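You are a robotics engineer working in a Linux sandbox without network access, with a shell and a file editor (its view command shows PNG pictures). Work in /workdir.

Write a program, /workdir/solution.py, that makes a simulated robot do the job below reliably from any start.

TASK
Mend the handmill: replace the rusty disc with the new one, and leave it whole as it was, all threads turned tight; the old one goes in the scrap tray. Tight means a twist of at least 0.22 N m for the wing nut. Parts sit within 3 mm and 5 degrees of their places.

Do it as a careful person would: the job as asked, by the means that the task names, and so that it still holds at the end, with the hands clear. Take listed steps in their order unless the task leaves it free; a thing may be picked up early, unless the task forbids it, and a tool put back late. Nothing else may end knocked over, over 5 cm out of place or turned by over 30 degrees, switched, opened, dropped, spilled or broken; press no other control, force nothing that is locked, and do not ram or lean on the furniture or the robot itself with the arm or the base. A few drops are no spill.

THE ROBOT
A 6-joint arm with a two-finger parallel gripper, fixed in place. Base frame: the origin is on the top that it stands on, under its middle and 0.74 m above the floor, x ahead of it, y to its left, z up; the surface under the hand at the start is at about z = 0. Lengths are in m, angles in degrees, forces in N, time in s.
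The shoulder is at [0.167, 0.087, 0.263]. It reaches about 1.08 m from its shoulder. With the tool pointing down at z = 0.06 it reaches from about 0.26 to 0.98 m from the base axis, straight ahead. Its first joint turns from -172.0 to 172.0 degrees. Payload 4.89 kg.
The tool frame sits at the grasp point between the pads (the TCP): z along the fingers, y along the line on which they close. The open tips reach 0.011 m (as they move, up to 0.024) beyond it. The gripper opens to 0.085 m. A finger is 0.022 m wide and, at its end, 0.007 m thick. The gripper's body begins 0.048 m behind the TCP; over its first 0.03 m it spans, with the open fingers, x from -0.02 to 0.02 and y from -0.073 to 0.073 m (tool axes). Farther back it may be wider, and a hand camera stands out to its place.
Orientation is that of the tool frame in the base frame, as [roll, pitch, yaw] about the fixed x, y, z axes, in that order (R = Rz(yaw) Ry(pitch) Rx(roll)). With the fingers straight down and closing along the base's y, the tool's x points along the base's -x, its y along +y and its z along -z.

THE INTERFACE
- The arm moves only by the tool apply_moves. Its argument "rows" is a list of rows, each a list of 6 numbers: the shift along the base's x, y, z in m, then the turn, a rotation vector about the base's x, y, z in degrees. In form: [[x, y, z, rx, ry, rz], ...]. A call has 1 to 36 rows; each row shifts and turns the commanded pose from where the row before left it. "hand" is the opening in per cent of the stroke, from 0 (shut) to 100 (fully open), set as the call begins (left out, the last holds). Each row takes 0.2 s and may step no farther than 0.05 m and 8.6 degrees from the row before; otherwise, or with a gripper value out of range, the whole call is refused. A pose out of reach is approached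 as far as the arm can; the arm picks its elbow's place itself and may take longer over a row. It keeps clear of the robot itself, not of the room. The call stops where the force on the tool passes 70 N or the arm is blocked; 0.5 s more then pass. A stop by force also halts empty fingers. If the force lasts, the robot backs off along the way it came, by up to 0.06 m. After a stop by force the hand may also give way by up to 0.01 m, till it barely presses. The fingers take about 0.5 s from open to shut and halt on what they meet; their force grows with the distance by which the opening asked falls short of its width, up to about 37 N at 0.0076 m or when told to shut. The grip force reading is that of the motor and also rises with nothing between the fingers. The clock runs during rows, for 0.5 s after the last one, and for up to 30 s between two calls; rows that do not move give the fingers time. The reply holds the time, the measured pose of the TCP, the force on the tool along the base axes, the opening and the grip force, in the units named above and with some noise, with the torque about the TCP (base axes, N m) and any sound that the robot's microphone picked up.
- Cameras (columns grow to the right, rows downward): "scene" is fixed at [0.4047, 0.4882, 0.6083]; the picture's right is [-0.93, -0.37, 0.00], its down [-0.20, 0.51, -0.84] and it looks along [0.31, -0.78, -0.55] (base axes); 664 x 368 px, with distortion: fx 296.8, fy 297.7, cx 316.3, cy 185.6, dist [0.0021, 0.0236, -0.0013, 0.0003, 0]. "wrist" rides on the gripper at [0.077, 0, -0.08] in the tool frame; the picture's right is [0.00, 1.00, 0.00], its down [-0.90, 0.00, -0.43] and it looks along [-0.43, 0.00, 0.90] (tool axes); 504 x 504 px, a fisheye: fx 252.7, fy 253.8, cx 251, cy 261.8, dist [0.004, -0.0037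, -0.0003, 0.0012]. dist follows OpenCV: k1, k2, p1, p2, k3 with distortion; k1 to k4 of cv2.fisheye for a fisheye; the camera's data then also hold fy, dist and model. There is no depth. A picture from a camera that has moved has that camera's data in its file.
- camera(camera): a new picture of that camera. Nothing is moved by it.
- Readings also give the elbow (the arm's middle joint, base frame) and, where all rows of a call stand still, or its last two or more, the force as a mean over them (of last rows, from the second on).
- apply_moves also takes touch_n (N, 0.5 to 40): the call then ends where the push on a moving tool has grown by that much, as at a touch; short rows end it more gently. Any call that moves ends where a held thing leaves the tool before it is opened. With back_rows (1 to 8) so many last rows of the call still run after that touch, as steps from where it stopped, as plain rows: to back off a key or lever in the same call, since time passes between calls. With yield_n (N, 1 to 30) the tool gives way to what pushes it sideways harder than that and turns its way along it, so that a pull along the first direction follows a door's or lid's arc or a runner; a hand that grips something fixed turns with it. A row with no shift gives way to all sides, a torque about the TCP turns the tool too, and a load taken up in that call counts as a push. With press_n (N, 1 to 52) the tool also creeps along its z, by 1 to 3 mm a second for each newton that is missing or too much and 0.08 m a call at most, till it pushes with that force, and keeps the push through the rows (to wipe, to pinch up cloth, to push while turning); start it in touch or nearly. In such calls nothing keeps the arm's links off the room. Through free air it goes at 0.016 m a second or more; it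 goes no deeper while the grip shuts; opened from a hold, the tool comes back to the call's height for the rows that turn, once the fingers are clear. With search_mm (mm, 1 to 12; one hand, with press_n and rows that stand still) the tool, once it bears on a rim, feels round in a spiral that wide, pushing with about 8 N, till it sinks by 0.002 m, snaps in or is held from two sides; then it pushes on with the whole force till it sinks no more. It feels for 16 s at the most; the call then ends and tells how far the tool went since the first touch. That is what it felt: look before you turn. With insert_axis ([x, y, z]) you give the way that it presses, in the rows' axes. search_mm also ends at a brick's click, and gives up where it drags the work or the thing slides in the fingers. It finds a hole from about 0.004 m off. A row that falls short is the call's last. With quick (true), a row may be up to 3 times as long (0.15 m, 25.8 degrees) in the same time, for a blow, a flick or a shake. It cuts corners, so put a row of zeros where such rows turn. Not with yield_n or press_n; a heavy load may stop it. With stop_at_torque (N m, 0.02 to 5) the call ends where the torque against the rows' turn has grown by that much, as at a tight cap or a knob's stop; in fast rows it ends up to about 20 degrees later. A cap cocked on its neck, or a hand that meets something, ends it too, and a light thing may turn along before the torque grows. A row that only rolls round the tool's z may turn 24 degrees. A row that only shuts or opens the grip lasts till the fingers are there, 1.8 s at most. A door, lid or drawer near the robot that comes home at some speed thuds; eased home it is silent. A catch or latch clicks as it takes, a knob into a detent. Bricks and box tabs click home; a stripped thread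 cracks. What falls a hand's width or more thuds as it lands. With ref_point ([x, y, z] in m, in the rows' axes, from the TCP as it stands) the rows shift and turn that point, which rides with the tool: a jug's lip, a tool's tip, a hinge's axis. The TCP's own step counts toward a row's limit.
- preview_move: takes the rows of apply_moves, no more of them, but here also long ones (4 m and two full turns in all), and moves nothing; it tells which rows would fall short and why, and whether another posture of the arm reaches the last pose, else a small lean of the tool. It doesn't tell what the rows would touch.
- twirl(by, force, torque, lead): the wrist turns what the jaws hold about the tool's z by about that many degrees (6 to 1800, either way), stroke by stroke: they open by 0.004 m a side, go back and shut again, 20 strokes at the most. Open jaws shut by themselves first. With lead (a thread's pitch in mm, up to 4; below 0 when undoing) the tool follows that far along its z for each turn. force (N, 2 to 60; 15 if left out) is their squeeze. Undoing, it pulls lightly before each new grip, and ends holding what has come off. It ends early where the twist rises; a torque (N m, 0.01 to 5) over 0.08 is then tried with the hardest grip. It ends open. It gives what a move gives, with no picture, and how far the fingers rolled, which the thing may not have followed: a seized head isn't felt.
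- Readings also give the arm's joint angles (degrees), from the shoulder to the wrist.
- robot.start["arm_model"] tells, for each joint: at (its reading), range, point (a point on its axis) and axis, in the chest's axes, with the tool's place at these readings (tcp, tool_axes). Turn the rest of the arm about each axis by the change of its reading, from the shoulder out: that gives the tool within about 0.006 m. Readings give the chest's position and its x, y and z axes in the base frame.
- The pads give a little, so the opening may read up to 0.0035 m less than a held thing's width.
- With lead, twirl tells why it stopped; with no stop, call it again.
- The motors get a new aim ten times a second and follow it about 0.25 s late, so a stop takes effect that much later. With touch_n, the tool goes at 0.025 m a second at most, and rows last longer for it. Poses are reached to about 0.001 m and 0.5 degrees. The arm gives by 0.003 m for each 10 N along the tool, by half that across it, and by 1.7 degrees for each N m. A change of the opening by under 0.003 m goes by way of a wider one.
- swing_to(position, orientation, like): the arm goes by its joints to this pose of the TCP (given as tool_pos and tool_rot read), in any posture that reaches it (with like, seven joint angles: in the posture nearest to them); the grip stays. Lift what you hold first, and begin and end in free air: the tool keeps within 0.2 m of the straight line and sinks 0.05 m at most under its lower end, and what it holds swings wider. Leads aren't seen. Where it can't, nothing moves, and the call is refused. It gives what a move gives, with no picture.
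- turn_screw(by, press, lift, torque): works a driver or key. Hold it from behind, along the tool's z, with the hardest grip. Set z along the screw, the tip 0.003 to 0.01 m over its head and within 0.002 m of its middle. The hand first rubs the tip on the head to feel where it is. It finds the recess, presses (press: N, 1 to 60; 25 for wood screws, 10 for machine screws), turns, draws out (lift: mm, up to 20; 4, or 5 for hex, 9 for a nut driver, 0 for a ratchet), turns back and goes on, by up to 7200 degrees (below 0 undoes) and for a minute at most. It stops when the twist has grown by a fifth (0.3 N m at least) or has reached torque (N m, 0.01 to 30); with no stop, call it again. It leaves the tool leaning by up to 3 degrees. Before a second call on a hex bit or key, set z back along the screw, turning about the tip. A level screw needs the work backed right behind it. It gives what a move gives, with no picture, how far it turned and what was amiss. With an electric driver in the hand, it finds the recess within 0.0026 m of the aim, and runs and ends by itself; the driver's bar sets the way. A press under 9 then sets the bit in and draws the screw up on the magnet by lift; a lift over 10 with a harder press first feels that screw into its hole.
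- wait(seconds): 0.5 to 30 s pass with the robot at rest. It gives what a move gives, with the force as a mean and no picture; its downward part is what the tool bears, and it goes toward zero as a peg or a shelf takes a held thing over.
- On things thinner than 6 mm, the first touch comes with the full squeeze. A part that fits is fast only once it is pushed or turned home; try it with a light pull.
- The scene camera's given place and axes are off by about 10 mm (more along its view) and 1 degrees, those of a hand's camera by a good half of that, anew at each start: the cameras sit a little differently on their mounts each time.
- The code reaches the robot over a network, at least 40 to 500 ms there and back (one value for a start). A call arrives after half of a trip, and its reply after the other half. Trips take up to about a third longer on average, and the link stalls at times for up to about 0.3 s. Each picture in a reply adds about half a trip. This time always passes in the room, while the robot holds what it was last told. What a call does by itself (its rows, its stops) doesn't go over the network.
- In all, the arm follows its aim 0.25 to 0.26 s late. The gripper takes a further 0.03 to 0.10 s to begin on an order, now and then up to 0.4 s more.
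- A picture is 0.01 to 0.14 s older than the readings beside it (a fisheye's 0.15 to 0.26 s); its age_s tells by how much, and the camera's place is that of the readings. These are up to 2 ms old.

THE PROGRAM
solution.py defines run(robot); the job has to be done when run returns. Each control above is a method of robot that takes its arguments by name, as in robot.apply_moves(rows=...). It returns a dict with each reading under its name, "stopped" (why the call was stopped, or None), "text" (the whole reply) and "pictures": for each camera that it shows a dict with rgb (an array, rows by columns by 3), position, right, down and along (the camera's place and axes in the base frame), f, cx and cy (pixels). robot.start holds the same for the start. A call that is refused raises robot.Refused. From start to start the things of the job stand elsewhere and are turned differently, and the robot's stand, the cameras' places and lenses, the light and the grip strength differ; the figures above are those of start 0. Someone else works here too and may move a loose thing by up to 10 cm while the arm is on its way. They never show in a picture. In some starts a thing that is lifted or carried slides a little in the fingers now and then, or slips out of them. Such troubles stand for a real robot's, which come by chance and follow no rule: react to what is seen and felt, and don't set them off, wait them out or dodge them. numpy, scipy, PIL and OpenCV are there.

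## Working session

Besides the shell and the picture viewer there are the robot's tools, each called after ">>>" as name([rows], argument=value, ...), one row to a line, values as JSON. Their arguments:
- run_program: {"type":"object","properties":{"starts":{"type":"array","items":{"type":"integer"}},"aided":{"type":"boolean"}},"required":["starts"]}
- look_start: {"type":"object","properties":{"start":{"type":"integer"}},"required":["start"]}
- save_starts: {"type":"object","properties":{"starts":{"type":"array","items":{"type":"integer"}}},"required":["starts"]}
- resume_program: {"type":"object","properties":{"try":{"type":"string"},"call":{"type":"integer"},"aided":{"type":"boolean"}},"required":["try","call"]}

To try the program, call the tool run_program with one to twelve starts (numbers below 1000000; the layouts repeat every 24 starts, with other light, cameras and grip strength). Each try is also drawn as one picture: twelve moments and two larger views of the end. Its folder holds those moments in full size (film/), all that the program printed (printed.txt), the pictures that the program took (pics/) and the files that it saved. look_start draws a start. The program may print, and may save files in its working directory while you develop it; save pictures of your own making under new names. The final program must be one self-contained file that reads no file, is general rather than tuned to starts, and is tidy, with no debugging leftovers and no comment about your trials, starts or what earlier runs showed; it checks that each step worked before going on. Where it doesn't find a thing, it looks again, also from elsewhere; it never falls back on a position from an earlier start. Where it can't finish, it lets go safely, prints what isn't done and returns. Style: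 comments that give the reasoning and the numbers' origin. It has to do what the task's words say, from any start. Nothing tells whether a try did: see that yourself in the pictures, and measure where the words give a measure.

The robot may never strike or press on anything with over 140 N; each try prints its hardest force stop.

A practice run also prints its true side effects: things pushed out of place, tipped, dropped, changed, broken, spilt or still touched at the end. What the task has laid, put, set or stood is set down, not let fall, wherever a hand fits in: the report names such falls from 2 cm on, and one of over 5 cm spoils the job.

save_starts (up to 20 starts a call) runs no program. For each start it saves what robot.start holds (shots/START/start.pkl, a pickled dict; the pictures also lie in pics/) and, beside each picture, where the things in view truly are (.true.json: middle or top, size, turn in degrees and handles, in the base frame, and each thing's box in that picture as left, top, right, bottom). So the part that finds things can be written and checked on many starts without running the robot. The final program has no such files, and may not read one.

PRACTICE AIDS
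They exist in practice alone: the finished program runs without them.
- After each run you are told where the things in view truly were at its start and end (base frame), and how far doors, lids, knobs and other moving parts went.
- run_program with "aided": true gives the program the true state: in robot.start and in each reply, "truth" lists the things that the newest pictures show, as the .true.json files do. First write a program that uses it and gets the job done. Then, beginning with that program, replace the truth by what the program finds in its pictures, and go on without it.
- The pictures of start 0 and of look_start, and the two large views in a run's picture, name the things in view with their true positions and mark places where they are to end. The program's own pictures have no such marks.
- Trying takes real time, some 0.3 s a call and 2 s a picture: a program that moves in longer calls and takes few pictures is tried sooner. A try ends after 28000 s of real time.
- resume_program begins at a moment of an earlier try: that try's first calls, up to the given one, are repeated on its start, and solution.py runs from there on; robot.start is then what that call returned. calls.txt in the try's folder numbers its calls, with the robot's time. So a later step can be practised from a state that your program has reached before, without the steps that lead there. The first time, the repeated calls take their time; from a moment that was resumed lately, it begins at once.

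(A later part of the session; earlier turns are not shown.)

View /workdir/runs/062_start6026/film.png

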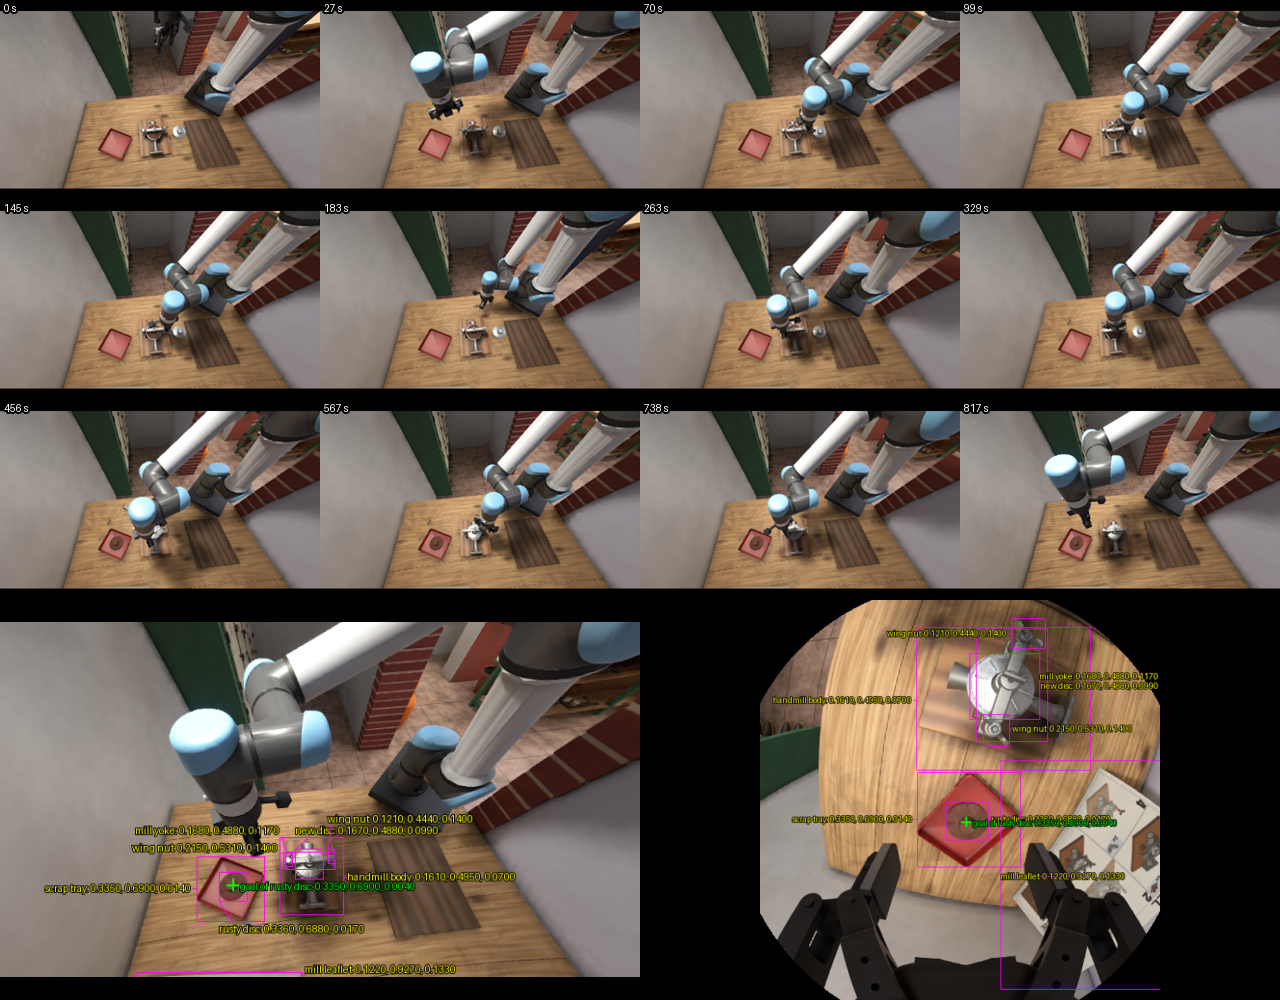

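View /workdir/runs/062_start12000/film.png

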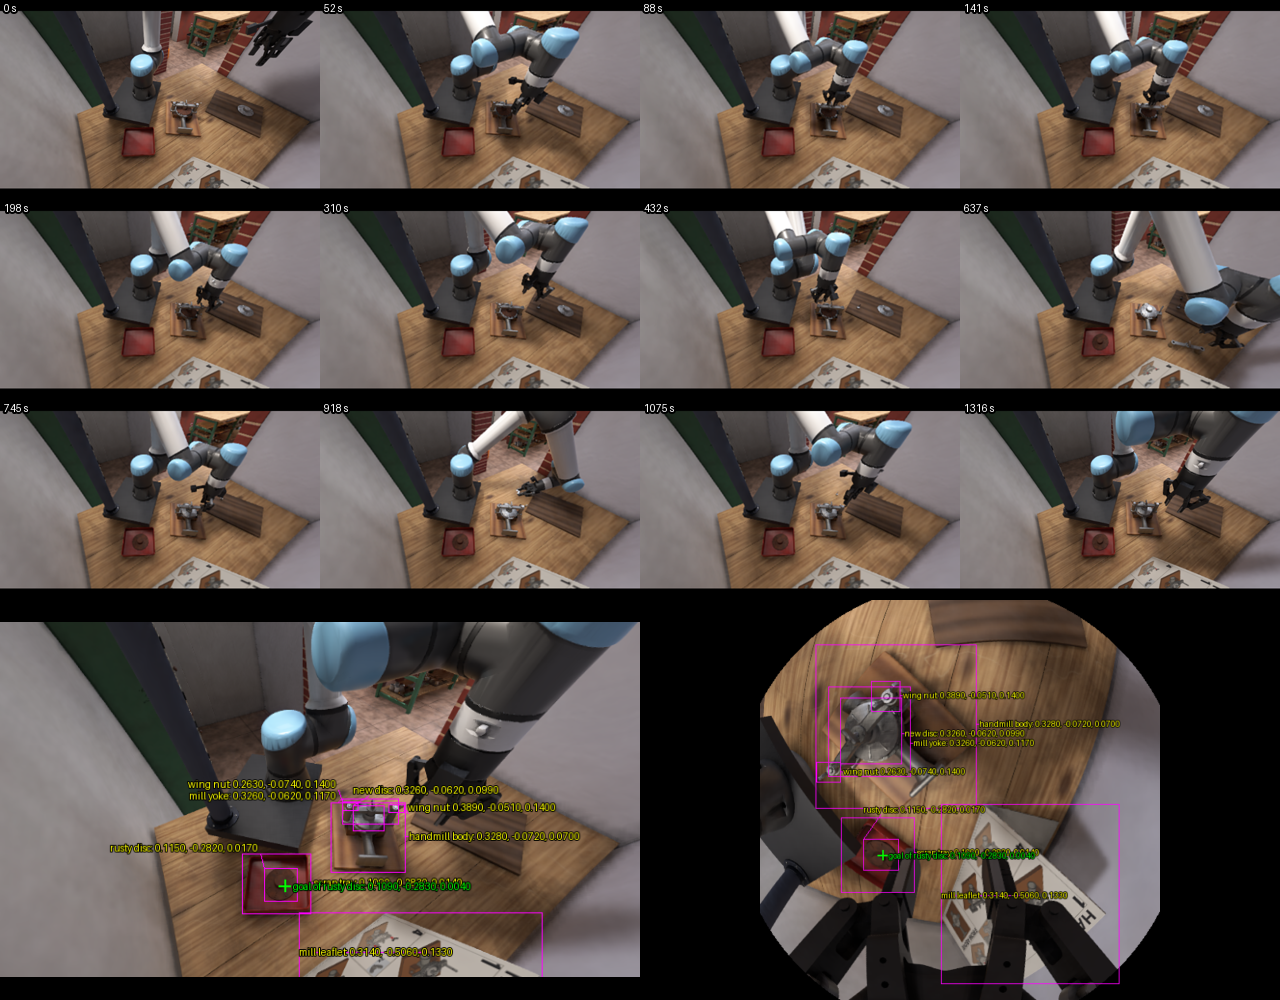

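```bash
cd /workdir; sed -n 520,1000p solution.py
```

```text
    """Rows that roll the downward tool clockwise, which is the way to tighten."""
    count = int(abs(angle) / step) + 1
    return [[0, 0, 0, 0, 0, -angle / count]] * count


def opening(gap):
    return float(np.clip(100 * gap / STROKE, 0, 100))


class Arm:
    """Moves are planned from the commanded pose, aim: each call lands some 0.5 mm off it, at random."""

    def __init__(self, robot):
        self.robot = robot
        self.axis = np.array(robot.start['arm_model']['point'][0][:2])
        self.width = None  # of what the fingers hold
        self.wary = 0.0    # added room for the elbow, once it has met something
        self.keep_to(grid(self.axis, 0.8, 0.005))
        self.read(robot.start)
        self.aim = self.tool

    def read(self, reply):
        self.tool = Pose(reply['tool_pos'], turn('xyz', reply['tool_rot']))
        self.joints, self.gap = reply['joint angles'], reply['finger_gap']
        self.force = np.array(reply.get('mean force', reply['force']))
        self.twist = reply['wrist_torque'][2]
        self.leant = 'leant on' in reply.get('text', '')

    def outward(self, point):
        return heading(bearing(point[:2] - self.axis))

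    def swing(self, point):
        """The first joint's angle with the tool straight over a point."""
        beside = np.arcsin(WRIST_OFFSET / np.maximum(apart(point, self.axis), WRIST_OFFSET))
        return bearing(point[..., :2] - self.axis) - np.degrees(beside)

    def roll(self, pose):
        """The last joint's angle at a pose of the tool."""
        return wrap(self.swing(pose.t) + 180 - pose.yaw)

    def wrist(self, pose):
        """The middle of the wrist at a pose of the tool, and the height at which the forearm ends."""
        middle = pose((0, 0, -0.242))
        lean = np.arctan2(pose.R[:, 2] @ heading(self.swing(middle)), -pose.R[2, 2])
        return middle, middle[2] - 0.1 * np.sin(lean)

    def rolled(self, point, roll):
        return pointing_down(point, self.swing(point) + 180 - roll)

    def keep_to(self, points):
        """Have the hand swing only over these points, as far as they are in easy reach."""
        self.room = points[(apart(points, self.axis) < 0.8) & (self.swing(points) > SWING_LIMIT)][:, :2]

    def wide(self, pose, more=0.0):
        """The nearest upright pose at which hand and elbow have room to swing.

        The nearer and higher the tool, the farther back the elbow stands. Swung to the right it is
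        over the table; otherwise it is behind the foot, where a wall or a pier may be, and has to
        stay nearly over the shoulder.
        """
        back = np.interp(bearing(self.room - self.axis), (-15, 5), (0.11, 0.03))
        drop = np.sqrt(UPPER_ARM ** 2 - back ** 2) - pose.t[2] + 0.021  # from the elbow to the wrist
        ahead = np.sqrt(np.maximum(FOREARM ** 2 - drop ** 2, 0)) - back + 0.1
        least = np.maximum(np.hypot(ahead, WRIST_OFFSET), 0.3) + self.wary + more
        cost = apart(self.room, pose.t) + 10 * np.maximum(least - apart(self.room, self.axis), 0)
        point = pose.t if cost.min() < 0.004 else np.r_[self.room[cost.argmin()], pose.t[2]]
        return self.rolled(point, self.roll(pose))

    def between(self, a, b, step, angle):
        """Poses after a and up to b that go round the base and never wind the wrist past its end."""
        spin = self.swing(b.t) - self.swing(a.t) - self.roll(b) + self.roll(a)
        ends = np.array([[apart(p.t, self.axis), bearing(self.outward(p.t)), p.t[2], yaw,
                          *Rot.from_matrix(pointing_down(p.t, p.yaw).R.T @ p.R).as_rotvec(degrees=True)]
                         for p, yaw in ((a, a.yaw), (b, a.yaw + spin))])
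        change = ends[1] - ends[0]
        length = np.linalg.norm(change[:3] * [1, np.radians(ends[:, 0].max()), 1])
        count = int(np.ceil(max(length / step, (abs(spin) + np.linalg.norm(change[4:])) / angle) - 1e-6))
        return [pointing_down(np.r_[self.axis, z] + r * heading(side), yaw) * Pose(R=rotation(lean))
                for r, side, z, yaw, *lean in np.linspace(*ends, count + 1)[1:]]

    def path(self, way, step=0.04, angle=8.0):
        """The rows that lead through some poses."""
        poses = [pose for a, b in zip([self.aim, *way], way) for pose in self.between(a, b, step, angle)]
        return [row(a, b) for a, b in zip([self.aim, *poses], poses)]

    def route(self, goal, clear):
        """Waypoints up, across and down, or None if out of reach; clear gives a point's safe height."""
        ends, ways = [self.aim, goal], []
        if apart(self.aim.t, goal.t) < 0.15 and abs(self.roll(goal) - self.roll(self.aim)) < 50:
            height = max(clear(p.t) for p in ends)
            ways.append([at_least(p, height) for p in ends] + [goal])
        low = [at_least(p, clear(p.t)) for p in ends]
        for more in (0, 0.04):
            a, b = (self.wide(at_least(p, CRUISE), more) for p in ends)
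            across = [self.wide(p, more) for p in self.between(a, b, 0.2, 120)]
            ways.append([low[0], a, *across, low[1], goal])
        for way in ways:
            rows = np.array(self.path(way, 0.12, 25) + [STILL])
            if 'would fall short' not in self.robot.preview_move(rows=rows.tolist()):
                return way
        return None

    def do(self, rows, **options):
        """Run rows. Returns why they were stopped, if they were."""
        for first in range(0, len(rows), 36):
            batch = np.array(rows[first:first + 36], float)
            reply = self.robot.apply_moves(rows=batch.tolist(), **options)
            self.read(reply)
            for step in batch:
                self.aim = Pose(self.aim.t + step[:3], rotation(step[3:]) @ self.aim.R)
            miss = abs(row(self.aim, self.tool))
            if reply['stopped'] or 'press_n' in options or miss[:3].max() > 0.008 or miss[3:].max() > 3:
                self.aim = self.tool
            if self.width and self.gap < self.width - 0.004:
                self.width = None
                raise Slipped
            if reply['stopped']:
                return reply['stopped']
        return None

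    def travel(self, goal, clear, tries=3, **options):
        """Go to a pose; tells whether the arm got there."""
        for _ in range(tries):
            way = self.route(goal, clear)
            if way is None:
                break
            step = 0.025 if self.width else 0.04  # what slips out of a slow hand is apt to land upright
            stopped = self.do(self.path(way, step) + [STILL], **options)
            if self.leant or stopped and 'held thing' not in stopped:  # never push on
                if self.tool.tilt < 160:  # a leaning hand brings the forearm low
                    self.shift(0.08 * UP, touch_n=15)
                    break
                self.wary += 0.03
                if self.wary > 0.1 or self.shift(0.03 * self.outward(self.tool.t), 0.01, touch_n=15):
                    raise Stuck('something is in the way of the arm')
            elif not stopped and np.linalg.norm(self.tool.t - goal.t) < 0.008:
                self.aim = Pose(0.75 * self.aim.t + 0.25 * self.tool.t, self.aim.R)  # errors don't pile up
                return True
        return False

    def posed(self, joints):
        """The tool's pose at some joint angles, by the arm's model."""
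        model, pose = self.robot.start['arm_model'], Pose(self.robot.start['chest position'])
        for angle, at, point, axis in zip(joints, model['at'], model['point'], model['axis']):
            spin = rotation((angle - at) * np.array(axis))
            pose = pose * Pose(point - spin @ point, spin)
        return pose * Pose(model['tcp'], np.transpose(model['tool_axes']))

    def unfold(self, point):
        """Flip a wrist that is folded back under the forearm, as the hand cannot get low like that.

        On the way the hand sticks out by 0.39 to the left of the arm, so this is done high over a
        free point. Short steps keep the elbow over the shoulder; one long swing would throw it back.
        """
        if self.joints[5] > 0:
            return
        folded = np.r_[max(bearing(point[:2] - self.axis) - 25, SWING_LIMIT), 5, 0, 80, self.joints[4:]]
        for joints in np.linspace(folded, np.r_[folded[:4], 85, 90, 0], 4):
            goal = self.posed(joints)
            angles = Rot.from_matrix(goal.R).as_euler('xyz', degrees=True).tolist()
            reply = self.robot.swing_to(position=goal.t.tolist(), orientation=angles, like=joints.tolist())
            self.read(reply)
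            self.aim = self.tool
            if reply['stopped']:
                raise Stuck('something is in the way of the arm')

    def shift(self, vector, step=0.02, still=0, **options):
        count = int(np.linalg.norm(vector) / step) + 1
        return self.do([[*(np.array(vector) / count), 0, 0, 0]] * count + [STILL] * still, **options)

    def feel_down(self, distance, force=3, step=0.004):
        """Go down till the tool touches; tells whether it did."""
        start = self.aim
        touched = bool(self.shift(-distance * UP, step, touch_n=force))
        if touched:
            self.aim = raised(start, self.tool.t[2] - start.t[2])
        return touched

    def weigh(self):
        self.do([STILL] * 3)
        return self.force

    def open(self, gap, rows=()):
        self.width = None
        self.do([STILL] * (3 if len(rows) else 1) + list(rows), hand=opening(gap))

    def grip(self, width):
        """Close on something of a known width, with the full squeeze; tells whether it is there."""
        self.do([STILL] * 3, hand=opening(width - 0.012))
        if self.gap > width + 0.003:  # the fingers may be slow to start
            self.do([STILL] * 2)
        self.width = width if abs(self.gap - width) < 0.003 else None
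        return bool(self.width)


# ---------------------------------------------------------------- the job

TRIES = 6
PITCH = 0.00125   # M8
NUT_FREE = 0.136  # height of a nut's foot where its thread begins, 6.4 turns over its seat
TIGHT = 0.5       # N m: the 0.22 asked for, with ample room for the noise of the reading
FORK = 0.022      # at this gap the nut's hub is free and the fingers' edges bear on its wings,
FORK_LAG = 37     # which then trail the tool by so many degrees;
FORK_LEAD = 15    # the fingers are put in so far round toward that
HOME = 0.004      # a part in the hand that rests less high over its seat than this is in
NUT_REACH = 0.24  # nearer to the base axis the hand cannot roll freely over a nut
LEANS = (-30, 60)  # how far the hand can lean at the table, with its camera below and above
MILL_CUES = [(steel, WHOLE_MILL), (rust, [(DISC, DISC_SEAT)])]
TRAY_CUES = [(red, [(TRAY, Pose())])]


@dataclass(eq=False)
class Part:
    """A loose part: how it looks, how it is held and where it was last seen."""
    name: str
    solids: list
    colour: callable
    height: float
    widths: tuple        # between the fingers as they close along its x, which is usual, and its y
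    hold: float          # of the tool point over its foot: the tips just clear what is below
    perch: float         # the height at which it would lodge if it fell on the mill
    period: int = 180    # the turn after which it looks the same
    cell: float = 0.002  # of the plan on which it is looked for
    rests: tuple = (Pose(),)  # the ways in which it can lie, the best first
    handle: float = 0.0  # the height of its wings or knob
    seat: Pose = None    # its pose in the mill's frame, while it is on the mill
    pose: Pose = None    # its pose in the room otherwise
    leads: tuple = ()    # more places to look, after it has slipped

    @property
    def width(self):
        return self.widths[0]

    def spot(self, views, rest, centre, half, count):
        """Guesses at its pose, with their scores; a wide search is coarser."""
        yaws = range(0, 180, 6) if self.period == 180 else (0,)
        cell = self.cell * (0.8 + 1.6 * half)
        found = spot(views, [(self.colour, [(self.solids, rest)])], centre, half, cell, yaws, count)
        return [(score, pose * rest) for score, pose in found if score > 0.3]

    def grip(self, yaw=0, lean=0):
        """A tool pose, in the part's frame, in which it can be held; a leaning one reaches nearer."""
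        upright = pointing_down((self.hold + 0.0025 * (lean != 0)) * UP, 90 + yaw)
        return upright * Pose((0, 0, 0.015)) * Pose(R=turn('y', lean)) * Pose((0, 0, -0.015))

    def grips(self, pose):
        """The tool poses in which it can be gripped as it lies, each with the width to expect."""
        if pose.tilt < 45:
            return {pose * self.grip(yaw, lean): self.widths[yaw // 90 % 2]
                    for yaw in range(0, 360, min(self.period, 90)) for lean in (0, -15, 15)}
        # Toppled, its handle lies just over the table, where only a corner of the pads gets at it.
        return {pointing_down(pose(self.handle * UP), pose.yaw + side) * Pose(R=turn('y', lean))
                * Pose((0.007 * np.sign(lean), 0, 0.004 - fingertips(self.width))): self.width
                for side in (-90, 90) for lean in (0, *LEANS)}

    def rest(self, held):
        """The best way to set it down out of a grip, given how far the hand can lean."""
        def strain(rest):
            up = (rest.R @ held.R.T)[2]
            return max(abs(np.degrees(np.arctan2(up[0], -up[2])) - np.mean(LEANS)), np.ptp(LEANS) / 2 + 8)

        return min(self.rests, key=strain)


def wing_nut(seat):
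    sides = [Pose((0, 0.012 * side, 0.0075), turn('x', 90 * side)) for side in (-1, 1)]
    upside_down = Pose((0, 0, 0.024), turn('x', 180))
    return Part('wing nut', NUT, steel, height=0.024, widths=(0.042, 0.015), hold=0.0255, perch=NUT_FREE,
                cell=0.0012, rests=(Pose(), *sides, upside_down), handle=0.018, seat=seat)


def yoke(seat):
    sides = [Pose((0, 0.039 * side, 0.011), turn('x', 87 * side)) for side in (-1, 1)]
    return Part('yoke', YOKE, steel, height=0.078, widths=(0.008, 0.028), hold=0.085, perch=0.078,
                rests=(Pose(), *sides), handle=0.067, seat=seat)


def disc(name, colour, seat):
    return Part(name, DISC, colour, height=0.026, widths=(0.032, 0.032), hold=0.034, perch=0.093,
                period=45, seat=seat)


class Job:
    def __init__(self, robot):
        self.robot, self.arm = robot, Arm(robot)
        self.fix = np.zeros(6)
        self.mill = self.tray = None
        self.nuts, self.yoke = [wing_nut(seat) for seat in NUT_SEATS], yoke(YOKE_SEAT)
        self.old, self.new = disc('rusty disc', rust, DISC_SEAT), disc('new disc', steel, None)
        self.parts = [self.new, self.old, self.yoke, *self.nuts]
        self.in_work = None
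        self.held = Pose()        # the held part's pose in the tool's frame
        self.drawn = np.zeros(3)  # how far the mill was drawn from its place

    # ---- getting about

    def clear(self, point):
        """The tool's safe height: over the mill's 0.152, else over the parked yoke's 0.088."""
        hang = max(0.025, np.linalg.norm(self.held.t) if self.arm.width else 0)
        way = [point, self.arm.wide(Pose(np.r_[point[:2], CRUISE])).t]
        return hang + (0.1 if self.mill and apart(way, self.mill.t).min() > 0.21 else 0.17)

    def go(self, pose, **options):
        if not self.arm.travel(pose, self.clear, **options):
            raise Stuck('the arm cannot get to where it has to go')

    def room_at(self, points):
        """How far some points are from the nearest thing that stands tall."""
        cells = (np.atleast_2d(points)[:, 1::-1] - self.map[0, 0, 1::-1]) / 0.005
        return ndimage.map_coordinates(self.clearance, cells.T, order=1)

    def awkward(self, pose):
        """A cost for a tool pose: too near something tall or the wrist's end, leaning, far to roll."""
        hand = pose([(0.11, 0, -0.08), (0, -0.075, -0.06), (0, 0.075, -0.06), (-0.05, 0, -0.08)])
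        cost = np.maximum(0.05 - self.room_at(hand), 0).sum()
        if pose.tilt < 160:  # the wrist stands out, and the forearm must still pass over the mill
            wrist, forearm = self.arm.wrist(pose)
            cost += max(0.1 - self.room_at(wrist)[0], 0) + 4 * max(0.26 - forearm, 0)
        cost += np.maximum(0.13 - apart(hand, self.mill.t), 0)[hand[:, 2] < 0.17].sum()
        cost += max(0.19 - apart(hand[0], self.arm.axis), 0) + 0.005 * (180 - pose.tilt)
        roll = self.arm.roll(pose)
        return cost + (abs(roll) > ROLL_LIMIT) + 2e-5 * abs(roll - self.arm.roll(self.arm.aim))

    def crowding(self, part, centre):
        """A cost for tool poses and gaps near centre: how deep the hand would stand in other things."""
        tops = relief(self.surroundings(part) + [(PLINTH, self.mill)], centre, 0.32, 0.004)[0]

        def cost(pose, gap):
            depth = (tops - relief([(PALM + fingers(gap + 0.018), pose)], centre, 0.32, 0.004, -1)[0]).max()
            return 1 + 10 * depth if depth > 0 else 0

        return cost

    def best(self, poses, extra=lambda pose: 0):
        """The least awkward of some tool poses that the arm can reach."""
        for pose in sorted(poses, key=lambda pose: self.awkward(pose) + extra(pose)):
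            if abs(self.arm.roll(pose)) < ROLL_LIMIT + 3 and self.arm.route(pose, self.clear):
                return pose
        raise Stuck('a place is out of reach')

    # ---- looking

    def picture(self):
        view = View(self.robot.camera(camera='wrist')['pictures']['wrist'], self.fix)
        view.hand = [(fingers(self.arm.gap), self.arm.tool)]
        return view

    def lookout(self, pose):
        return self.arm.wide(at_least(pose, self.clear(pose.t)))

    def look_from(self, pose):
        self.arm.travel(self.lookout(pose), self.clear, 1)  # a picture from short of there is of use too
        return self.picture()

    def look_round(self, centre, height, rolls=(-130, -45, 45, 130)):
        """Pictures to all sides from over a place."""
        self.arm.unfold(centre)
        point = self.arm.wide(Pose(np.r_[centre[:2], height])).t
        rolls = sorted(rolls, reverse=bool(self.arm.roll(self.arm.aim) > 0))
        return [self.look_from(self.arm.rolled(point, roll)) for roll in rolls]

    def look_at(self, target, height, sides=(-0.04, 0.04)):
        """Pictures from either side of a target, with the camera as nearly over it as may be."""
        def cost(pose):
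            return self.awkward(pose) + max(abs(pose.inv()(target)[0] - 0.065) - 0.025, 0)

        above = [self.arm.rolled(np.r_[target[:2], height], roll) for roll in range(-150, 151, 30)]
        options = [[self.lookout(pose * Pose((-0.06, side, 0))) for side in sides] for pose in above]
        poses = min(options, key=lambda poses: max(map(cost, poses)))
        poses.sort(key=lambda pose: apart(pose.t, self.arm.aim.t))
        return [self.look_from(pose) for pose in poses]

    def assembly(self, without=None):
        """The mill with what is on it now, in its own frame."""
        return [(BODY, Pose())] + [(DULL_DISC if part is self.old else part.solids, part.seat)
                                   for part in self.parts if part.seat and part is not without]

    def lying_about(self, but):
        return [part for part in self.parts if part.pose and not part.seat and part is not but]

    def surroundings(self, part):
        """What may hide a part or stand behind it."""
        loose = [(other.solids, other.pose) for other in self.lying_about(part) if other is not self.old]
        return loose + [(solids, self.mill * seat) for solids, seat in self.assembly(part)]

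    def find_mill(self):
        """The mill is steel around a patch of rust. Any one picture may show it, to about 3 cm."""
        views = [View(picture) for picture in self.robot.start['pictures'].values()]
        for centre in (self.arm.tool.t, (0.42, 0), (0.35, 0.25), (0.35, -0.25), None):
            score, pose = likeliest(spot([view], MILL_CUES, (0.35, 0, 0), 0.6, 0.006, range(0, 360, 10))[0]
                                    for view in views)
            if score > 0.32:  # the mill scores about 0.5, anything else in the room about 0.2
                return pose
            if centre is not None:
                views = self.look_round(centre, 0.36)
        raise Stuck('the mill is nowhere to be seen')

    def survey(self):
        """Calibrate the wrist camera and find the mill, the new disc, the tray and free places."""
        self.arm.open(STROKE)
        centre = self.find_mill().t
        views = self.look_round(centre, 0.33)
        self.mill = spot(views, MILL_CUES, centre, 0.15, 0.004, range(0, 360, 6))[0][1]
        # Views from other places and heights pin down what rolling alone leaves open.
        for x, height, rolls in ((0.12, 0.3, (-100, 100)), (-0.2, 0.27, (-120, 0, 120))):
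            views += self.look_round(self.mill((x, -0.03, 0)), height, rolls)
        self.fix, support = calibrate(views, self.mill.t)
        if support < 60:
            raise Stuck('the pictures share too little of the table to calibrate the camera')
        self.tray = spot(views, TRAY_CUES, self.mill.t, 0.6, 0.005, range(0, 180, 10))[0][1]
        self.map_table(views)
        self.new.pose = spot(views, [(steel, [(DISC, Pose())])], self.mill.t + 0.005 * UP, 0.6, 0.004)[0][1]

    def map_table(self, views):
        """Map the level places, on the parts board and the bare table, and what stands tall."""
        self.map = grid(self.mill.t, 0.7, 0.005)
        bare = ndimage.binary_closing(plan(views, table_wood, self.map) > 0.1, iterations=3)
        score, board = spot(views, [(board_wood, [(BOARD, Pose())])], self.mill((-0.4, 0, 0)),
                            0.3, 0.006, range(0, 180, 4))[0]
        on_board = (abs(board.inv()(self.map)[..., :2]) < (0.125, 0.145)).all(2) & (score > 0.55)
        self.floor = 0.01 * on_board
        self.flat = 0.005 * np.maximum(*map(ndimage.distance_transform_edt, (bare & ~on_board, on_board)))
        # All that is not known to be table, such as walls and the leaflet, counts as tall.
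        known = bare | on_board
        for centre, radius in ((self.mill.t, 0.15), (self.tray.t, 0.115), (self.arm.axis, 0.27)):
            known |= apart(self.map, centre) < radius
        known = ndimage.binary_fill_holes(ndimage.binary_closing(known, iterations=8))
        self.clearance = 0.005 * ndimage.distance_transform_edt(known)
        self.arm.keep_to(self.map[self.clearance > 0.13])  # the camera stands out by 0.11

    def locate_mill(self):
        """The mill stands loose, so it is measured again before each piece of work on it."""
        parts, play = self.assembly(), (5, 5, 0, 0, 0, 3)
        for height in (0.22, 0.26, 0.3):
            views = self.look_at(self.mill.t + 0.1 * UP, height)
            share, pose = fit(views, parts, self.mill, play)
            if share < 0.5:
                yaws = self.mill.yaw + np.arange(-45, 46, 3)
                guess = spot(views, [(steel, parts)], self.mill.t, 0.13, 0.003, yaws)[0][1]
                share, pose = likeliest([(share, pose), fit(views, parts, guess, play)])
            if share > 0.35:  # a false match has under 0.2
                moved, self.mill = apart(pose.t, self.mill.t), pose
                if moved < 0.03:
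                    return views
        raise Stuck('the mill cannot be made out')

    def locate_tray(self):
        for height in (CRUISE, 0.3, None):
            views = self.look_at(self.tray.t, height, (0,)) if height else self.look_round(self.mill.t, 0.36)
            score, pose = spot(views, TRAY_CUES, self.tray.t, 0.2, 0.003, range(0, 180, 5))[0]
            if score > 0.5:
                moved, self.tray = apart(pose.t, self.tray.t), pose
                if moved < 0.04:
                    return
        raise Stuck('the scrap tray cannot be found')

    def make_out(self, part, views, guess):
        """Refine a guess at a part. Rust shows no sharp outline, so it is matched by area."""
        if part is self.old:
            return likeliest(spot(views, [(rust, [(DISC, Pose())])], guess.t + dz * UP, 0.012, 0.001)[0]
                             for dz in (-0.005, 0, 0.005, 0.01, 0.015))
        model, others = [(part.solids, Pose())], self.surroundings(part)
        lean = 8 if part is self.new or guess.tilt > 45 else 2
        share, pose = fit(views, model, guess, (4, 4, 6, lean, lean, 6), others)
        flat = Pose(pose.t, turn('z', pose.yaw - guess.yaw) @ guess.R)
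        if np.linalg.norm(row(flat, pose)[3:]) < 5:  # within the error of the fit, so it lies flat
            share, pose = fit(views, model, flat, (2, 2, 3, 0, 0, 3), others, reaches=(3, 2))
        return share, along_ribs(views, pose) if part is self.new else pose

    def identify(self, part, views, lead):
        """The pose of a part near a lead, whichever way it lies, or None."""
        centre = lead.t if lead.t[2] > 0.05 else np.r_[lead.t[:2], 0.005]
        guesses = (pose for rest in part.rests for _, pose in part.spot(views, rest, centre, 0.13, 3))
        found, least = None, 0.45 if part in self.nuts else 0.55  # false matches stay under 0.3 and 0.4
        for guess in itertools.chain(guesses, [lead]):  # the outline shows even where gloss hides the colour
            share, pose = self.make_out(part, views, guess)
            if share > least and self.plausible(part, pose):
                found, least = pose, share
            if least > 0.7:
                break
        return found
```

```bash
cd /workdir; sed -n 1000,1480p solution.py
```

```text
        return found

    def locate(self, part):
        """Find a loose part: where it was, else nearby, else by looking round from higher up."""
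        leads, part.leads = [*part.leads, part.pose], ()
        centres = [part.pose.t, self.mill.t]
        for _ in range(2 * TRIES):
            if not leads and centres:
                views, below = self.look_round(centres.pop(0), 0.3), np.r_[self.arm.tool.t[:2], 0.005]
                finds = [find for rest in part.rests for find in part.spot(views, rest, below, 0.45, 8)]
                for _, pose in sorted(finds, key=lambda find: -find[0]):
                    fresh = all(apart(pose.t, lead.t) > 0.06 for lead in leads)
                    if len(leads) < 4 and fresh and self.plausible(part, pose):
                        leads.append(pose)
            if leads:
                lead = leads.pop(0)
                pose = self.identify(part, self.look_at(lead.t, self.clear(lead.t) + part.hold / 4), lead)
                if pose and apart(pose.t, lead.t) < 0.03:  # half a turn doesn't show, so keep track of it
                    part.pose = pose * spun(180 * (pose.R[:, 0] @ part.pose.R[:, 0] < 0))
                    return
                if pose:  # it has moved: look again from over it
                    leads.insert(0, pose)
        raise Stuck(f'the {part.name} cannot be found')

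    def plausible(self, part, pose):
        """Whether a find is on the table, within reach and not another part that looks alike."""
        others = [other.pose.t for other in self.lying_about(part) if part in self.nuts]
        return (self.room_at(pose.t)[0] > 0.005 and 0.2 < apart(pose.t, self.arm.axis) < 0.9
                and all(apart(pose.t, t) > 0.025 for t in others))

    # ---- picking up and setting down

    def close_on(self, part, pose):
        """Grip a part that stands at pose; tells whether the fingers have it."""
        arm, widths, crowding = self.arm, part.grips(pose), self.crowding(part, pose.t)

        def cost(goal):
            crosswise = widths[goal] != part.width  # only serves to get a part out of a tight place
            toppled = part.rest(goal.inv() * pose).tilt / 180
            later = self.awkward(self.mill * YOKE_SEAT * pose.inv() * goal) if part is self.yoke else 0
            return crowding(goal, widths[goal]) + 0.15 * crosswise + toppled + later

        goal = self.best(widths, cost)
        over = raised(goal, 0.03)
        if not part.seat and apart(pose.t, self.mill.t) < 0.2:  # beside the mill, feel all the way down
            over = at_least(over, self.clear(over.t))
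        self.go(over, hand=opening(widths[goal] + 0.018))
        if arm.feel_down(over.t[2] - goal.t[2], 5, 0.005):
            arm.shift(0.002 * UP)
        if arm.tool.t[2] > goal.t[2] + 0.014 or not arm.grip(widths[goal]):
            self.let_go(part)
            return False
        # As they close, the fingers centre the part and square it.
        self.held = Pose(arm.tool.inv()(pose.t) * (1, 0, 1), goal.R.T @ pose.R)
        return True

    def let_go(self, part):
        self.arm.open((self.arm.width or part.width) + 0.016)
        self.arm.shift(0.045 * UP)

    def take(self, part, pose):
        """Grip a part and lift it clear of its studs or its place; tells whether it is held as usual."""
        if not self.close_on(part, pose):
            return False
        part.seat, part.pose = None, pose
        self.arm.shift((0.072 if part is self.yoke else 0.03) * UP, 0.008)
        return self.arm.width == part.width and pose.tilt < 45

    def sits_well(self, part):
        """See how the part sits in the fingers; tells whether it is still square and deep in them."""
        if part is self.old:
            return True
        views, tool, play = [self.picture()], self.arm.tool, (2, 0.5, 4, 0.5, 4, 0.3)
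        share, pose = likeliest(fit(views, [(part.solids, Pose())], raised(tool * self.held, -drop), play,
                                    self.surroundings(part), tool.R, (8, 4, 2)) for drop in (0, 0.005, 0.01))
        if share < 0.5:
            return True
        if part is self.new:
            pose = along_ribs(views, pose)
        change = (tool * self.held).inv() * pose
        if change.tilt > 5 or apart(change.t, (0, 0)) > 0.0025:
            self.held = tool.inv() * pose
            return False
        if abs(change.t[2]) > 0.002:  # less is within the error of the fit, here and below
            self.held = self.held * Pose(change.t * UP)
        if abs(change.yaw) > 3:
            self.held = self.held * spun(change.yaw)
        return self.held.t[2] < part.hold + 0.006

    def free_place(self, part):
        """A level place for a part, clear of the others and of all that is tall, well within reach."""
        size = {self.yoke: 0.085, self.new: 0.055}.get(part, 0.035)
        reach, to_mill = apart(self.map, self.arm.axis), apart(self.map, self.mill.t)
        side = bearing(self.map[..., :2] - self.arm.axis)
        lacks = [3 * (size + 0.01 - self.flat), 2 * (0.14 - self.clearance), 0.245 - to_mill,
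                 3 * (0.33 - reach), 0.2 * (0.39 - reach), reach - 0.72, 0.015 * (abs(side - 4) - 76),
                 size + 0.13 - apart(self.map, self.tray.t)]
        taken = {other: other.pose.t for other in self.lying_about(part)}
        if part in self.nuts and self.yoke.seat:  # the yoke needs the most room, so it chooses first
            taken[self.yoke] = self.free_place(self.yoke)
        for other, place in taken.items():
            room = {self.yoke: 0.13, self.new: 0.09}.get(other, 0.06)  # with the hand that will fetch it
            lacks.append(3 * (size + room - apart(self.map, place)))
        cost = np.maximum(lacks, 0).sum(0) + 0.02 * to_mill - 0.3 * self.floor
        y, x = np.unravel_index(cost.argmin(), cost.shape)
        return self.map[y, x] + self.floor[y, x] * UP

    def set_down(self, part, goal):
        """Lower the held part to the tool pose goal and let go; tells whether it came to rest there."""
        arm = self.arm
        there = arm.travel(raised(goal, 0.028), self.clear)
        if not (there and arm.feel_down(0.05) and arm.tool.t[2] < goal.t[2] + 0.016):
            return False
        rest = arm.tool * self.held
        part.pose = level(np.r_[rest.t[:2], np.clip(rest.t[2], 0, 0.01)], rest.yaw)
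        self.let_go(part)
        return True

    def park(self, part):
        """Set the held part down in a free place; a toppled one a quarter turn more upright, if may be."""
        for _ in range(TRIES):
            self.sits_well(part)
            place, rest = self.free_place(part), part.rest(self.held)
            goals = [level(place, yaw) * rest * self.held.inv() for yaw in range(0, 360, 20)]
            crowding = self.crowding(part, place)
            if self.set_down(part, self.best(goals, lambda goal: crowding(goal, self.arm.width))):
                return True
            self.flat = np.minimum(self.flat, apart(self.map, place) - 0.06)  # something lies there
            self.arm.shift(0.06 * UP)
        raise Stuck(f'there is no place for the {part.name}')

    def scrap(self, part):
        """Lay the rusty disc in the tray, off centre or leaning if the middle is out of reach."""
        arm = self.arm
        for _ in range(TRIES):
            self.locate_tray()
            # The wrist finds most room outward and, far round to the right, toward the front.
            forward = np.interp(arm.swing(self.tray.t), (-110, -90), (50, 0))
            hinge, poses = turn('z', 90 + forward) @ arm.outward(self.tray.t), []
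            for lean, x, y in itertools.product((0, 7, 14), (-0.026, 0, 0.026), (-0.016, 0, 0.016)):
                z = 0.004 + 0.045 * np.sin(np.radians(lean))  # its rim on the tray's floor
                place = Pose(self.tray((x, y, z)), rotation(lean * hinge))
                options = [place * spun(yaw) * self.held.inv() for yaw in range(0, 360, 30)]
                poses.append(min(options, key=self.awkward))
            if self.set_down(part, self.best(poses, lambda pose: apart(pose.t, self.tray.t))):
                self.locate_tray()
                self.locate(part)
                return bool((abs(self.tray.inv()(part.pose.t)) < (0.045, 0.035, 0.015)).all())
        raise Stuck('the rusty disc finds no rest in the tray')

    def move(self, part, put):
        """Fetch a part from wherever it is and put it; if it slips or doesn't take, begin again."""
        self.in_work = part
        for _ in range(2 * TRIES):
            try:
                if part.seat or put in (self.fit_part, self.screw_on):
                    self.locate_mill()
                if self.fetch(part) and put(part):
                    return
                if self.arm.width:  # a new grip and a new look may do it
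                    self.park(part)
            except Slipped:
                print(f'The {part.name} has slipped and is fetched again.')
                self.lose(part)
        raise Stuck(f'the {part.name} would not go where it should')

    def fetch(self, part):
        if not part.seat:
            self.locate(part)
            if part not in self.nuts or part.pose.t[2] < 0.12:
                return self.take(part, part.pose)
            on_stud = level(np.r_[part.pose.t[:2], NUT_FREE], part.pose.yaw)  # it has dropped back onto it
            part.seat = self.mill.inv() * on_stud
        return self.unscrew(part) if part in self.nuts else self.take(part, self.mill * part.seat)

    def lose(self, part):
        """A slip may be noticed late, so the part lies somewhere between its last place and the hand."""
        self.arm.open(part.width + 0.018)
        if part.seat:
            return
        below = self.arm.tool * self.held
        part.leads = [part.pose, level(np.r_[(part.pose.t + below.t)[:2] / 2, 0.005], below.yaw)]
        part.pose = level(np.r_[below.t[:2], 0.005], below.yaw)
        if apart(below.t, self.mill.t) < 0.08:
            part.leads = [at_least(part.pose, part.perch), *part.leads]
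            if part is self.new:  # right down in its seat it has no outline of its own, but can be felt
                part.seat = DISC_SEAT
                if abs(self.excess(part)) > 0.0025:
                    part.seat = None

    # ---- the mill as a whole

    def slide_mill(self, shift):
        """Draw the mill along the table by its yoke, which the nuts hold fast; returns how far it went."""
        arm, start = self.arm, self.mill.t
        for _ in range(TRIES):
            way = start + shift - self.mill.t
            if np.linalg.norm(way) < 0.003:
                break
            if np.linalg.norm(way) > 0.055:  # someone else has given it a new place
                return np.zeros(3)
            if self.close_on(self.yoke, self.mill * YOKE_SEAT):
                arm.width, grasp = None, arm.tool.t
                arm.shift(0.004 * UP)  # takes some 12 N off the table, so it slides and doesn't tip
                for _ in range(4):  # the arm gives by some 5 mm before the mill follows
                    if apart(arm.tool.t, grasp + way) > 0.0015:
                        arm.shift((grasp + way - arm.tool.t) * (1, 1, 0), 0.003, touch_n=40)
                arm.shift(arm.tool.t - arm.aim.t)
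                self.mill = Pose(self.mill.t + (arm.tool.t - grasp) * (1, 1, 0), self.mill.R)
                self.let_go(self.yoke)
            self.locate_mill()
        if apart(self.mill.t, start + shift) > 0.012:
            raise Stuck('the mill does not slide')
        return self.mill.t - start

    def make_room(self):
        """A mill too near the base is drawn outward for the time of the work."""
        self.locate_mill()
        stud = min((self.mill(seat.t) for seat in NUT_SEATS), key=lambda point: apart(point, self.arm.axis))
        lack = NUT_REACH - apart(stud, self.arm.axis)
        if lack > 0:
            self.drawn = self.slide_mill(min(lack + 0.006, 0.045) * self.arm.outward(stud))

    # ---- the wing nuts

    def straddle(self, point, yaw, way):
        """Bring the open fingers down round a nut at this yaw of the tool, or half a turn from it,
        as far back as can be for turning that way (1 tightens). Tells whether they got there."""
        arm, back = self.arm, -way * ROLL_LIMIT
        roll = back + way * (way * (arm.roll(pointing_down(point, yaw)) - back) % 180)
        if np.linalg.norm(arm.tool.t - point) < 0.012:
            arm.open(0.056, [[*(point - arm.aim.t), 0, 0, 0]] + roll_rows(roll - arm.roll(arm.aim)))
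            return True
        self.go(raised(arm.rolled(point, roll), 0.03), hand=opening(0.058))
        return not arm.feel_down(0.03, 5, 0.005)

    def fork(self, stud, wings, way):
        """Put the fingers loosely to either side of a nut's wings, whose yaw is given.

        Like that they turn it by form, at any height and with over 1 N m, whereas a grip on the
        wings' tips slips from 0.3 N m on. Tells whether the fingers are in place.
        """
        arm = self.arm
        if not self.straddle(np.r_[stud[:2], NUT_SEATS[0].t[2] + 0.028], wings - FORK_LEAD * way, way):
            return False
        arm.do([STILL] * 3, hand=opening(FORK))
        if arm.gap > FORK + 0.004:
            arm.do([STILL] * 2)
        return arm.gap < FORK + 0.004

    def nut_on(self, nut):
        """The nut on its stud as the camera sees it, or None.

        Steel behind it hides its outline, so further looks are from over the mill's middle and ends.
        """
        foot, others = self.mill(nut.seat.t), self.surroundings(nut)
        guesses = [level(foot, self.mill.yaw + yaw) for yaw in range(0, 180, 15)]
        for target in (foot, *(self.mill((0, y, 0.1)) for y in (0, -0.08, 0.08))):
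            views = self.look_at(target, 0.225)
            share, pose = likeliest(fit(views, [(NUT, Pose())], guess, (1.5, 1.5, 3, 0, 0, 12), others,
                                        reaches=(6, 3, 2)) for guess in guesses)
            if share > 0.45:  # with the wings elsewhere it is under 0.3
                return pose
        return None

    def unscrew(self, nut):
        """Turn a nut off its stud and lift it clear; tells whether the hand has it."""
        arm, pose = self.arm, self.nut_on(nut)
        if pose is None:
            return False
        foot, wings, empty = self.mill(nut.seat.t), pose.yaw, arm.weigh()
        loose = foot[2] > NUT_FREE - 0.0008
        if not loose:  # it may be tight
            if not self.fork(foot, wings, -1):
                self.let_go(nut)
                return False
            arm.do(roll_rows(-20, 5) + roll_rows(-130, 12), stop_at_torque=1.2)
            wings = arm.tool.yaw - FORK_LAG
        for _ in range(24):
            if not (self.straddle(foot + nut.hold * UP, wings + 90, -1) and arm.grip(nut.width)):
                self.let_go(nut)
                return False
            # As long as the thread holds, a pull of a few mm loads the arm by some 5 N.
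            stroke, loose = 0 if loose else ROLL_LIMIT + arm.roll(arm.aim), False
            arm.do(roll_rows(-stroke) + [[0, 0, 0.0025, 0, 0, 0]] + [STILL] * 3)
            wings = arm.tool.yaw + 90
            foot[:2] += 0.4 * (arm.tool.t + GIVE * (arm.force - empty) - foot)[:2]
            foot[2] = min(foot[2] + PITCH * stroke / 360, NUT_FREE)
            nut.seat = self.mill.inv() * level(foot, wings)
            if arm.force[2] - empty[2] > -1.5:
                arm.shift(0.0025 * UP, still=3)
                if arm.force[2] - empty[2] > -1.5:
                    self.held = nut.grip().inv()
                    nut.seat, nut.pose = None, level(foot, wings)
                    arm.shift(0.02 * UP, 0.005)
                    return True
        raise Stuck('a wing nut does not come off')

    def start_thread(self, nut, stud):
        """Set the held nut on a stud and give it most of a turn; tells whether the thread took."""
        arm = self.arm
        self.go(raised(arm.rolled(stud + nut.hold * UP, -ROLL_LIMIT), 0.024))
        if not self.sits_well(nut) or self.held.tilt < 176:
            return False
        empty = arm.weigh()
        arm.shift((stud - (arm.aim * self.held).t) * (1, 1, 0))
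        if not arm.feel_down((arm.aim * self.held).t[2] - NUT_FREE + 0.005, 3, 0.003):
            return False
        arm.do([STILL] * 3, press_n=8, search_mm=3)
        if abs((arm.tool * self.held).t[2] - NUT_FREE) > 0.0045:
            return False
        if arm.do(roll_rows(ROLL_LIMIT - arm.roll(arm.aim), 15), press_n=5, stop_at_torque=0.2):
            arm.do(roll_rows(-ROLL_LIMIT - arm.roll(arm.aim)))  # it binds, so it sits askew
        arm.shift(0.0045 * UP, still=3)
        return arm.force[2] - empty[2] < -2

    def run_down(self):
        """Turn the fork on to the wrist's end or till the nut is tight; tells whether it is.

        The torque can be read only just after a move, so once it rises the steps are small.
        """
        arm, idle = self.arm, np.inf  # steps since something resisted
        for _ in range(100):
            left = ROLL_LIMIT - arm.roll(arm.aim)
            if left < 3:
                break
            if idle < 12:
                arm.do(roll_rows(3))
                if arm.twist > TIGHT:
                    return True
                idle = 0 if arm.twist > 0.1 else idle + 1
            elif arm.do(roll_rows(left, 15), stop_at_torque=0.2):
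                idle = 0
        return False

    def screw_on(self, nut):
        """Screw the held nut on; tells whether it is tight, and all the way down."""
        arm, seat = self.arm, NUT_SEATS[self.nuts.index(nut)]
        stud = np.r_[self.mill(seat.t)[:2], NUT_FREE]
        if not self.start_thread(nut, stud) and not arm.shift(0.02 * UP, 0.005, touch_n=8):
            return False
        stud[:2] = (stud + arm.tool.t)[:2] / 2
        wings, tight = arm.tool.yaw + 90, False
        height = NUT_FREE - PITCH * (ROLL_LIMIT + arm.roll(arm.tool)) / 360
        while not tight and height > seat.t[2] - 0.003 and self.fork(stud, wings, 1):
            contact = arm.roll(arm.tool) + FORK_LAG - FORK_LEAD
            tight = self.run_down()
            wings = arm.tool.yaw + FORK_LAG
            height -= PITCH * max(arm.roll(arm.tool) - contact, 30) / 360
        nut.seat = at_least(level(seat.t, wings - self.mill.yaw), height)
        home = tight and height < seat.t[2] + 0.001
        if home:
            print(f'A wing nut is turned tight with {arm.twist:.2f} N m.')
        self.let_go(nut)
        return home

    # ---- yoke and disc

    def sink(self, goal, depth, search):
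        """Lower the held part toward the tool pose goal; how far over that it comes to rest."""
        arm, over = self.arm, raised(goal, depth + 0.006)
        arm.do(arm.path([at_least(arm.aim, over.t[2]), over]))
        if not arm.feel_down(depth + 0.012, 4, 0.003):
            return np.inf
        if search and arm.tool.t[2] > goal.t[2] + HOME:
            arm.do([STILL] * 3, press_n=8, search_mm=3, insert_axis=[0, 0, -1])
            arm.feel_down(depth, 4, 0.003)
        return arm.tool.t[2] - goal.t[2]

    def excess(self, part):
        """Feel the top of a part on the mill: how much higher it is than it should be."""
        arm, gap = self.arm, max(part.width - 0.016, 0)
        touch = self.mill(part.seat.t) + (part.height + fingertips(gap)) * UP
        self.go(raised(arm.rolled(touch, arm.roll(arm.aim)), 0.02), hand=opening(gap))
        arm.feel_down(0.028, 3, 0.003)
        excess = arm.tool.t[2] - touch[2]
        arm.shift(0.03 * UP)
        return excess

    def fit_part(self, part):
        """Put the disc on its arbor or the yoke on its studs; tells whether it is home."""
        arm = self.arm
        seat, depth = (YOKE_SEAT, 0.066) if part is self.yoke else (DISC_SEAT, 0.018)

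        def goals():
            return [self.mill * seat * spun(yaw) * self.held.inv() for yaw in range(0, 360, part.period)]

        def reversed_yoke(goal):  # it fits either way, but goes back as it was if the hand has room
            return 0.05 * (part is self.yoke and (goal * self.held).R[:, 0] @ self.mill.R[:, 0] < 0)

        self.go(raised(self.best(goals(), reversed_yoke), depth + 0.014))
        if not self.sits_well(part):
            return False
        # The ribs leave open whether the disc's square hole is in line or 45 degrees off.
        # In line it sinks deeper, even if it catches on the arbor's edge.
        ways = sorted(goals(), key=lambda goal: abs(arm.roll(goal) - arm.roll(arm.aim)))
        ways = [ways[0], self.best(ways[1:3])] if part is self.new else ways[:1]
        rests = {}
        for goal in ways:
            rests[goal] = self.sink(goal, depth, False)
            if rests[goal] < HOME:
                break
        else:
            if not any(self.sink(goal, depth, True) < HOME for goal in sorted(ways, key=rests.get)):
                arm.shift((depth + 0.01) * UP, 0.008)
                return False
        part.seat = seat
        self.let_go(part)
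        excess = self.excess(part)
        if abs(excess) > 0.0025:
            part.seat = raised(seat, excess) if excess > 0 else None
        return part.seat is seat

    def square_up(self):
        """The arbor leaves the disc some 5 degrees of play, so turn it till its ribs are in line."""
        for _ in range(TRIES):
            views = self.locate_mill()
            pose = along_ribs(views, self.mill * DISC_SEAT)
            error = wrap(pose.yaw - self.mill.yaw)
            if abs(error) < 2.5:  # half of what is allowed; the ribs show it to within 1.5
                return
            if self.close_on(self.new, pose):
                self.arm.width = None  # it stays on its seat
                self.arm.do(roll_rows(error, 2) + [STILL], stop_at_torque=0.2)
                self.let_go(self.new)
        if abs(error) > 4:
            raise Stuck('the new disc cannot be turned square')

    # ---- from start to end

    def put_back(self):
        """Return the mill to its place and see that it is whole."""
        self.locate_mill()
        self.slide_mill(-self.drawn)
        if not all(self.nut_on(nut) for nut in self.nuts):
            raise Stuck('a wing nut is not seen on its stud')

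    def withdraw(self):
        """Set down whatever is still held and take the hand clear."""
        arm = self.arm
        try:
            if arm.width and not self.in_work.seat:
                self.park(self.in_work)
        except (Stuck, Slipped, self.robot.Refused):  # any spot will do, but the part must not fall
            arm.width = None
            arm.do(arm.path([arm.wide(at_least(arm.aim, CRUISE))]), touch_n=15)
            arm.feel_down(arm.tool.t[2])
        arm.open(min(arm.gap + 0.016, STROKE))
        arm.do(arm.path([at_least(arm.aim, 0.2), arm.wide(at_least(arm.aim, 0.3))]))

    def mend(self):
        steps = [('find the things', self.survey),
                 ('make room for the hand', self.make_room),
                 *(('take a wing nut off', self.move, nut, self.park) for nut in self.nuts),
                 ('take the yoke off', self.move, self.yoke, self.park),
                 ('scrap the rusty disc', self.move, self.old, self.scrap),
                 ('fit the new disc', self.move, self.new, self.fit_part),
                 ('turn it square', self.square_up),
                 ('put the yoke back', self.move, self.yoke, self.fit_part),
                 *(('screw a wing nut tight', self.move, nut, self.screw_on) for nut in self.nuts),
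                 ('leave the mill whole in its place', self.put_back)]
        for done, (_, step, *arguments) in enumerate(steps):
            try:
                step(*arguments)
            except (Stuck, self.robot.Refused) as reason:
                left = ', '.join(name for name, *_ in steps[done:])
                print(f'Stopped, as {reason}. Not done: {left}.')
                break
        else:
            print('The mill is mended.')
        self.withdraw()


def run(robot):
    Job(robot).mend()
```

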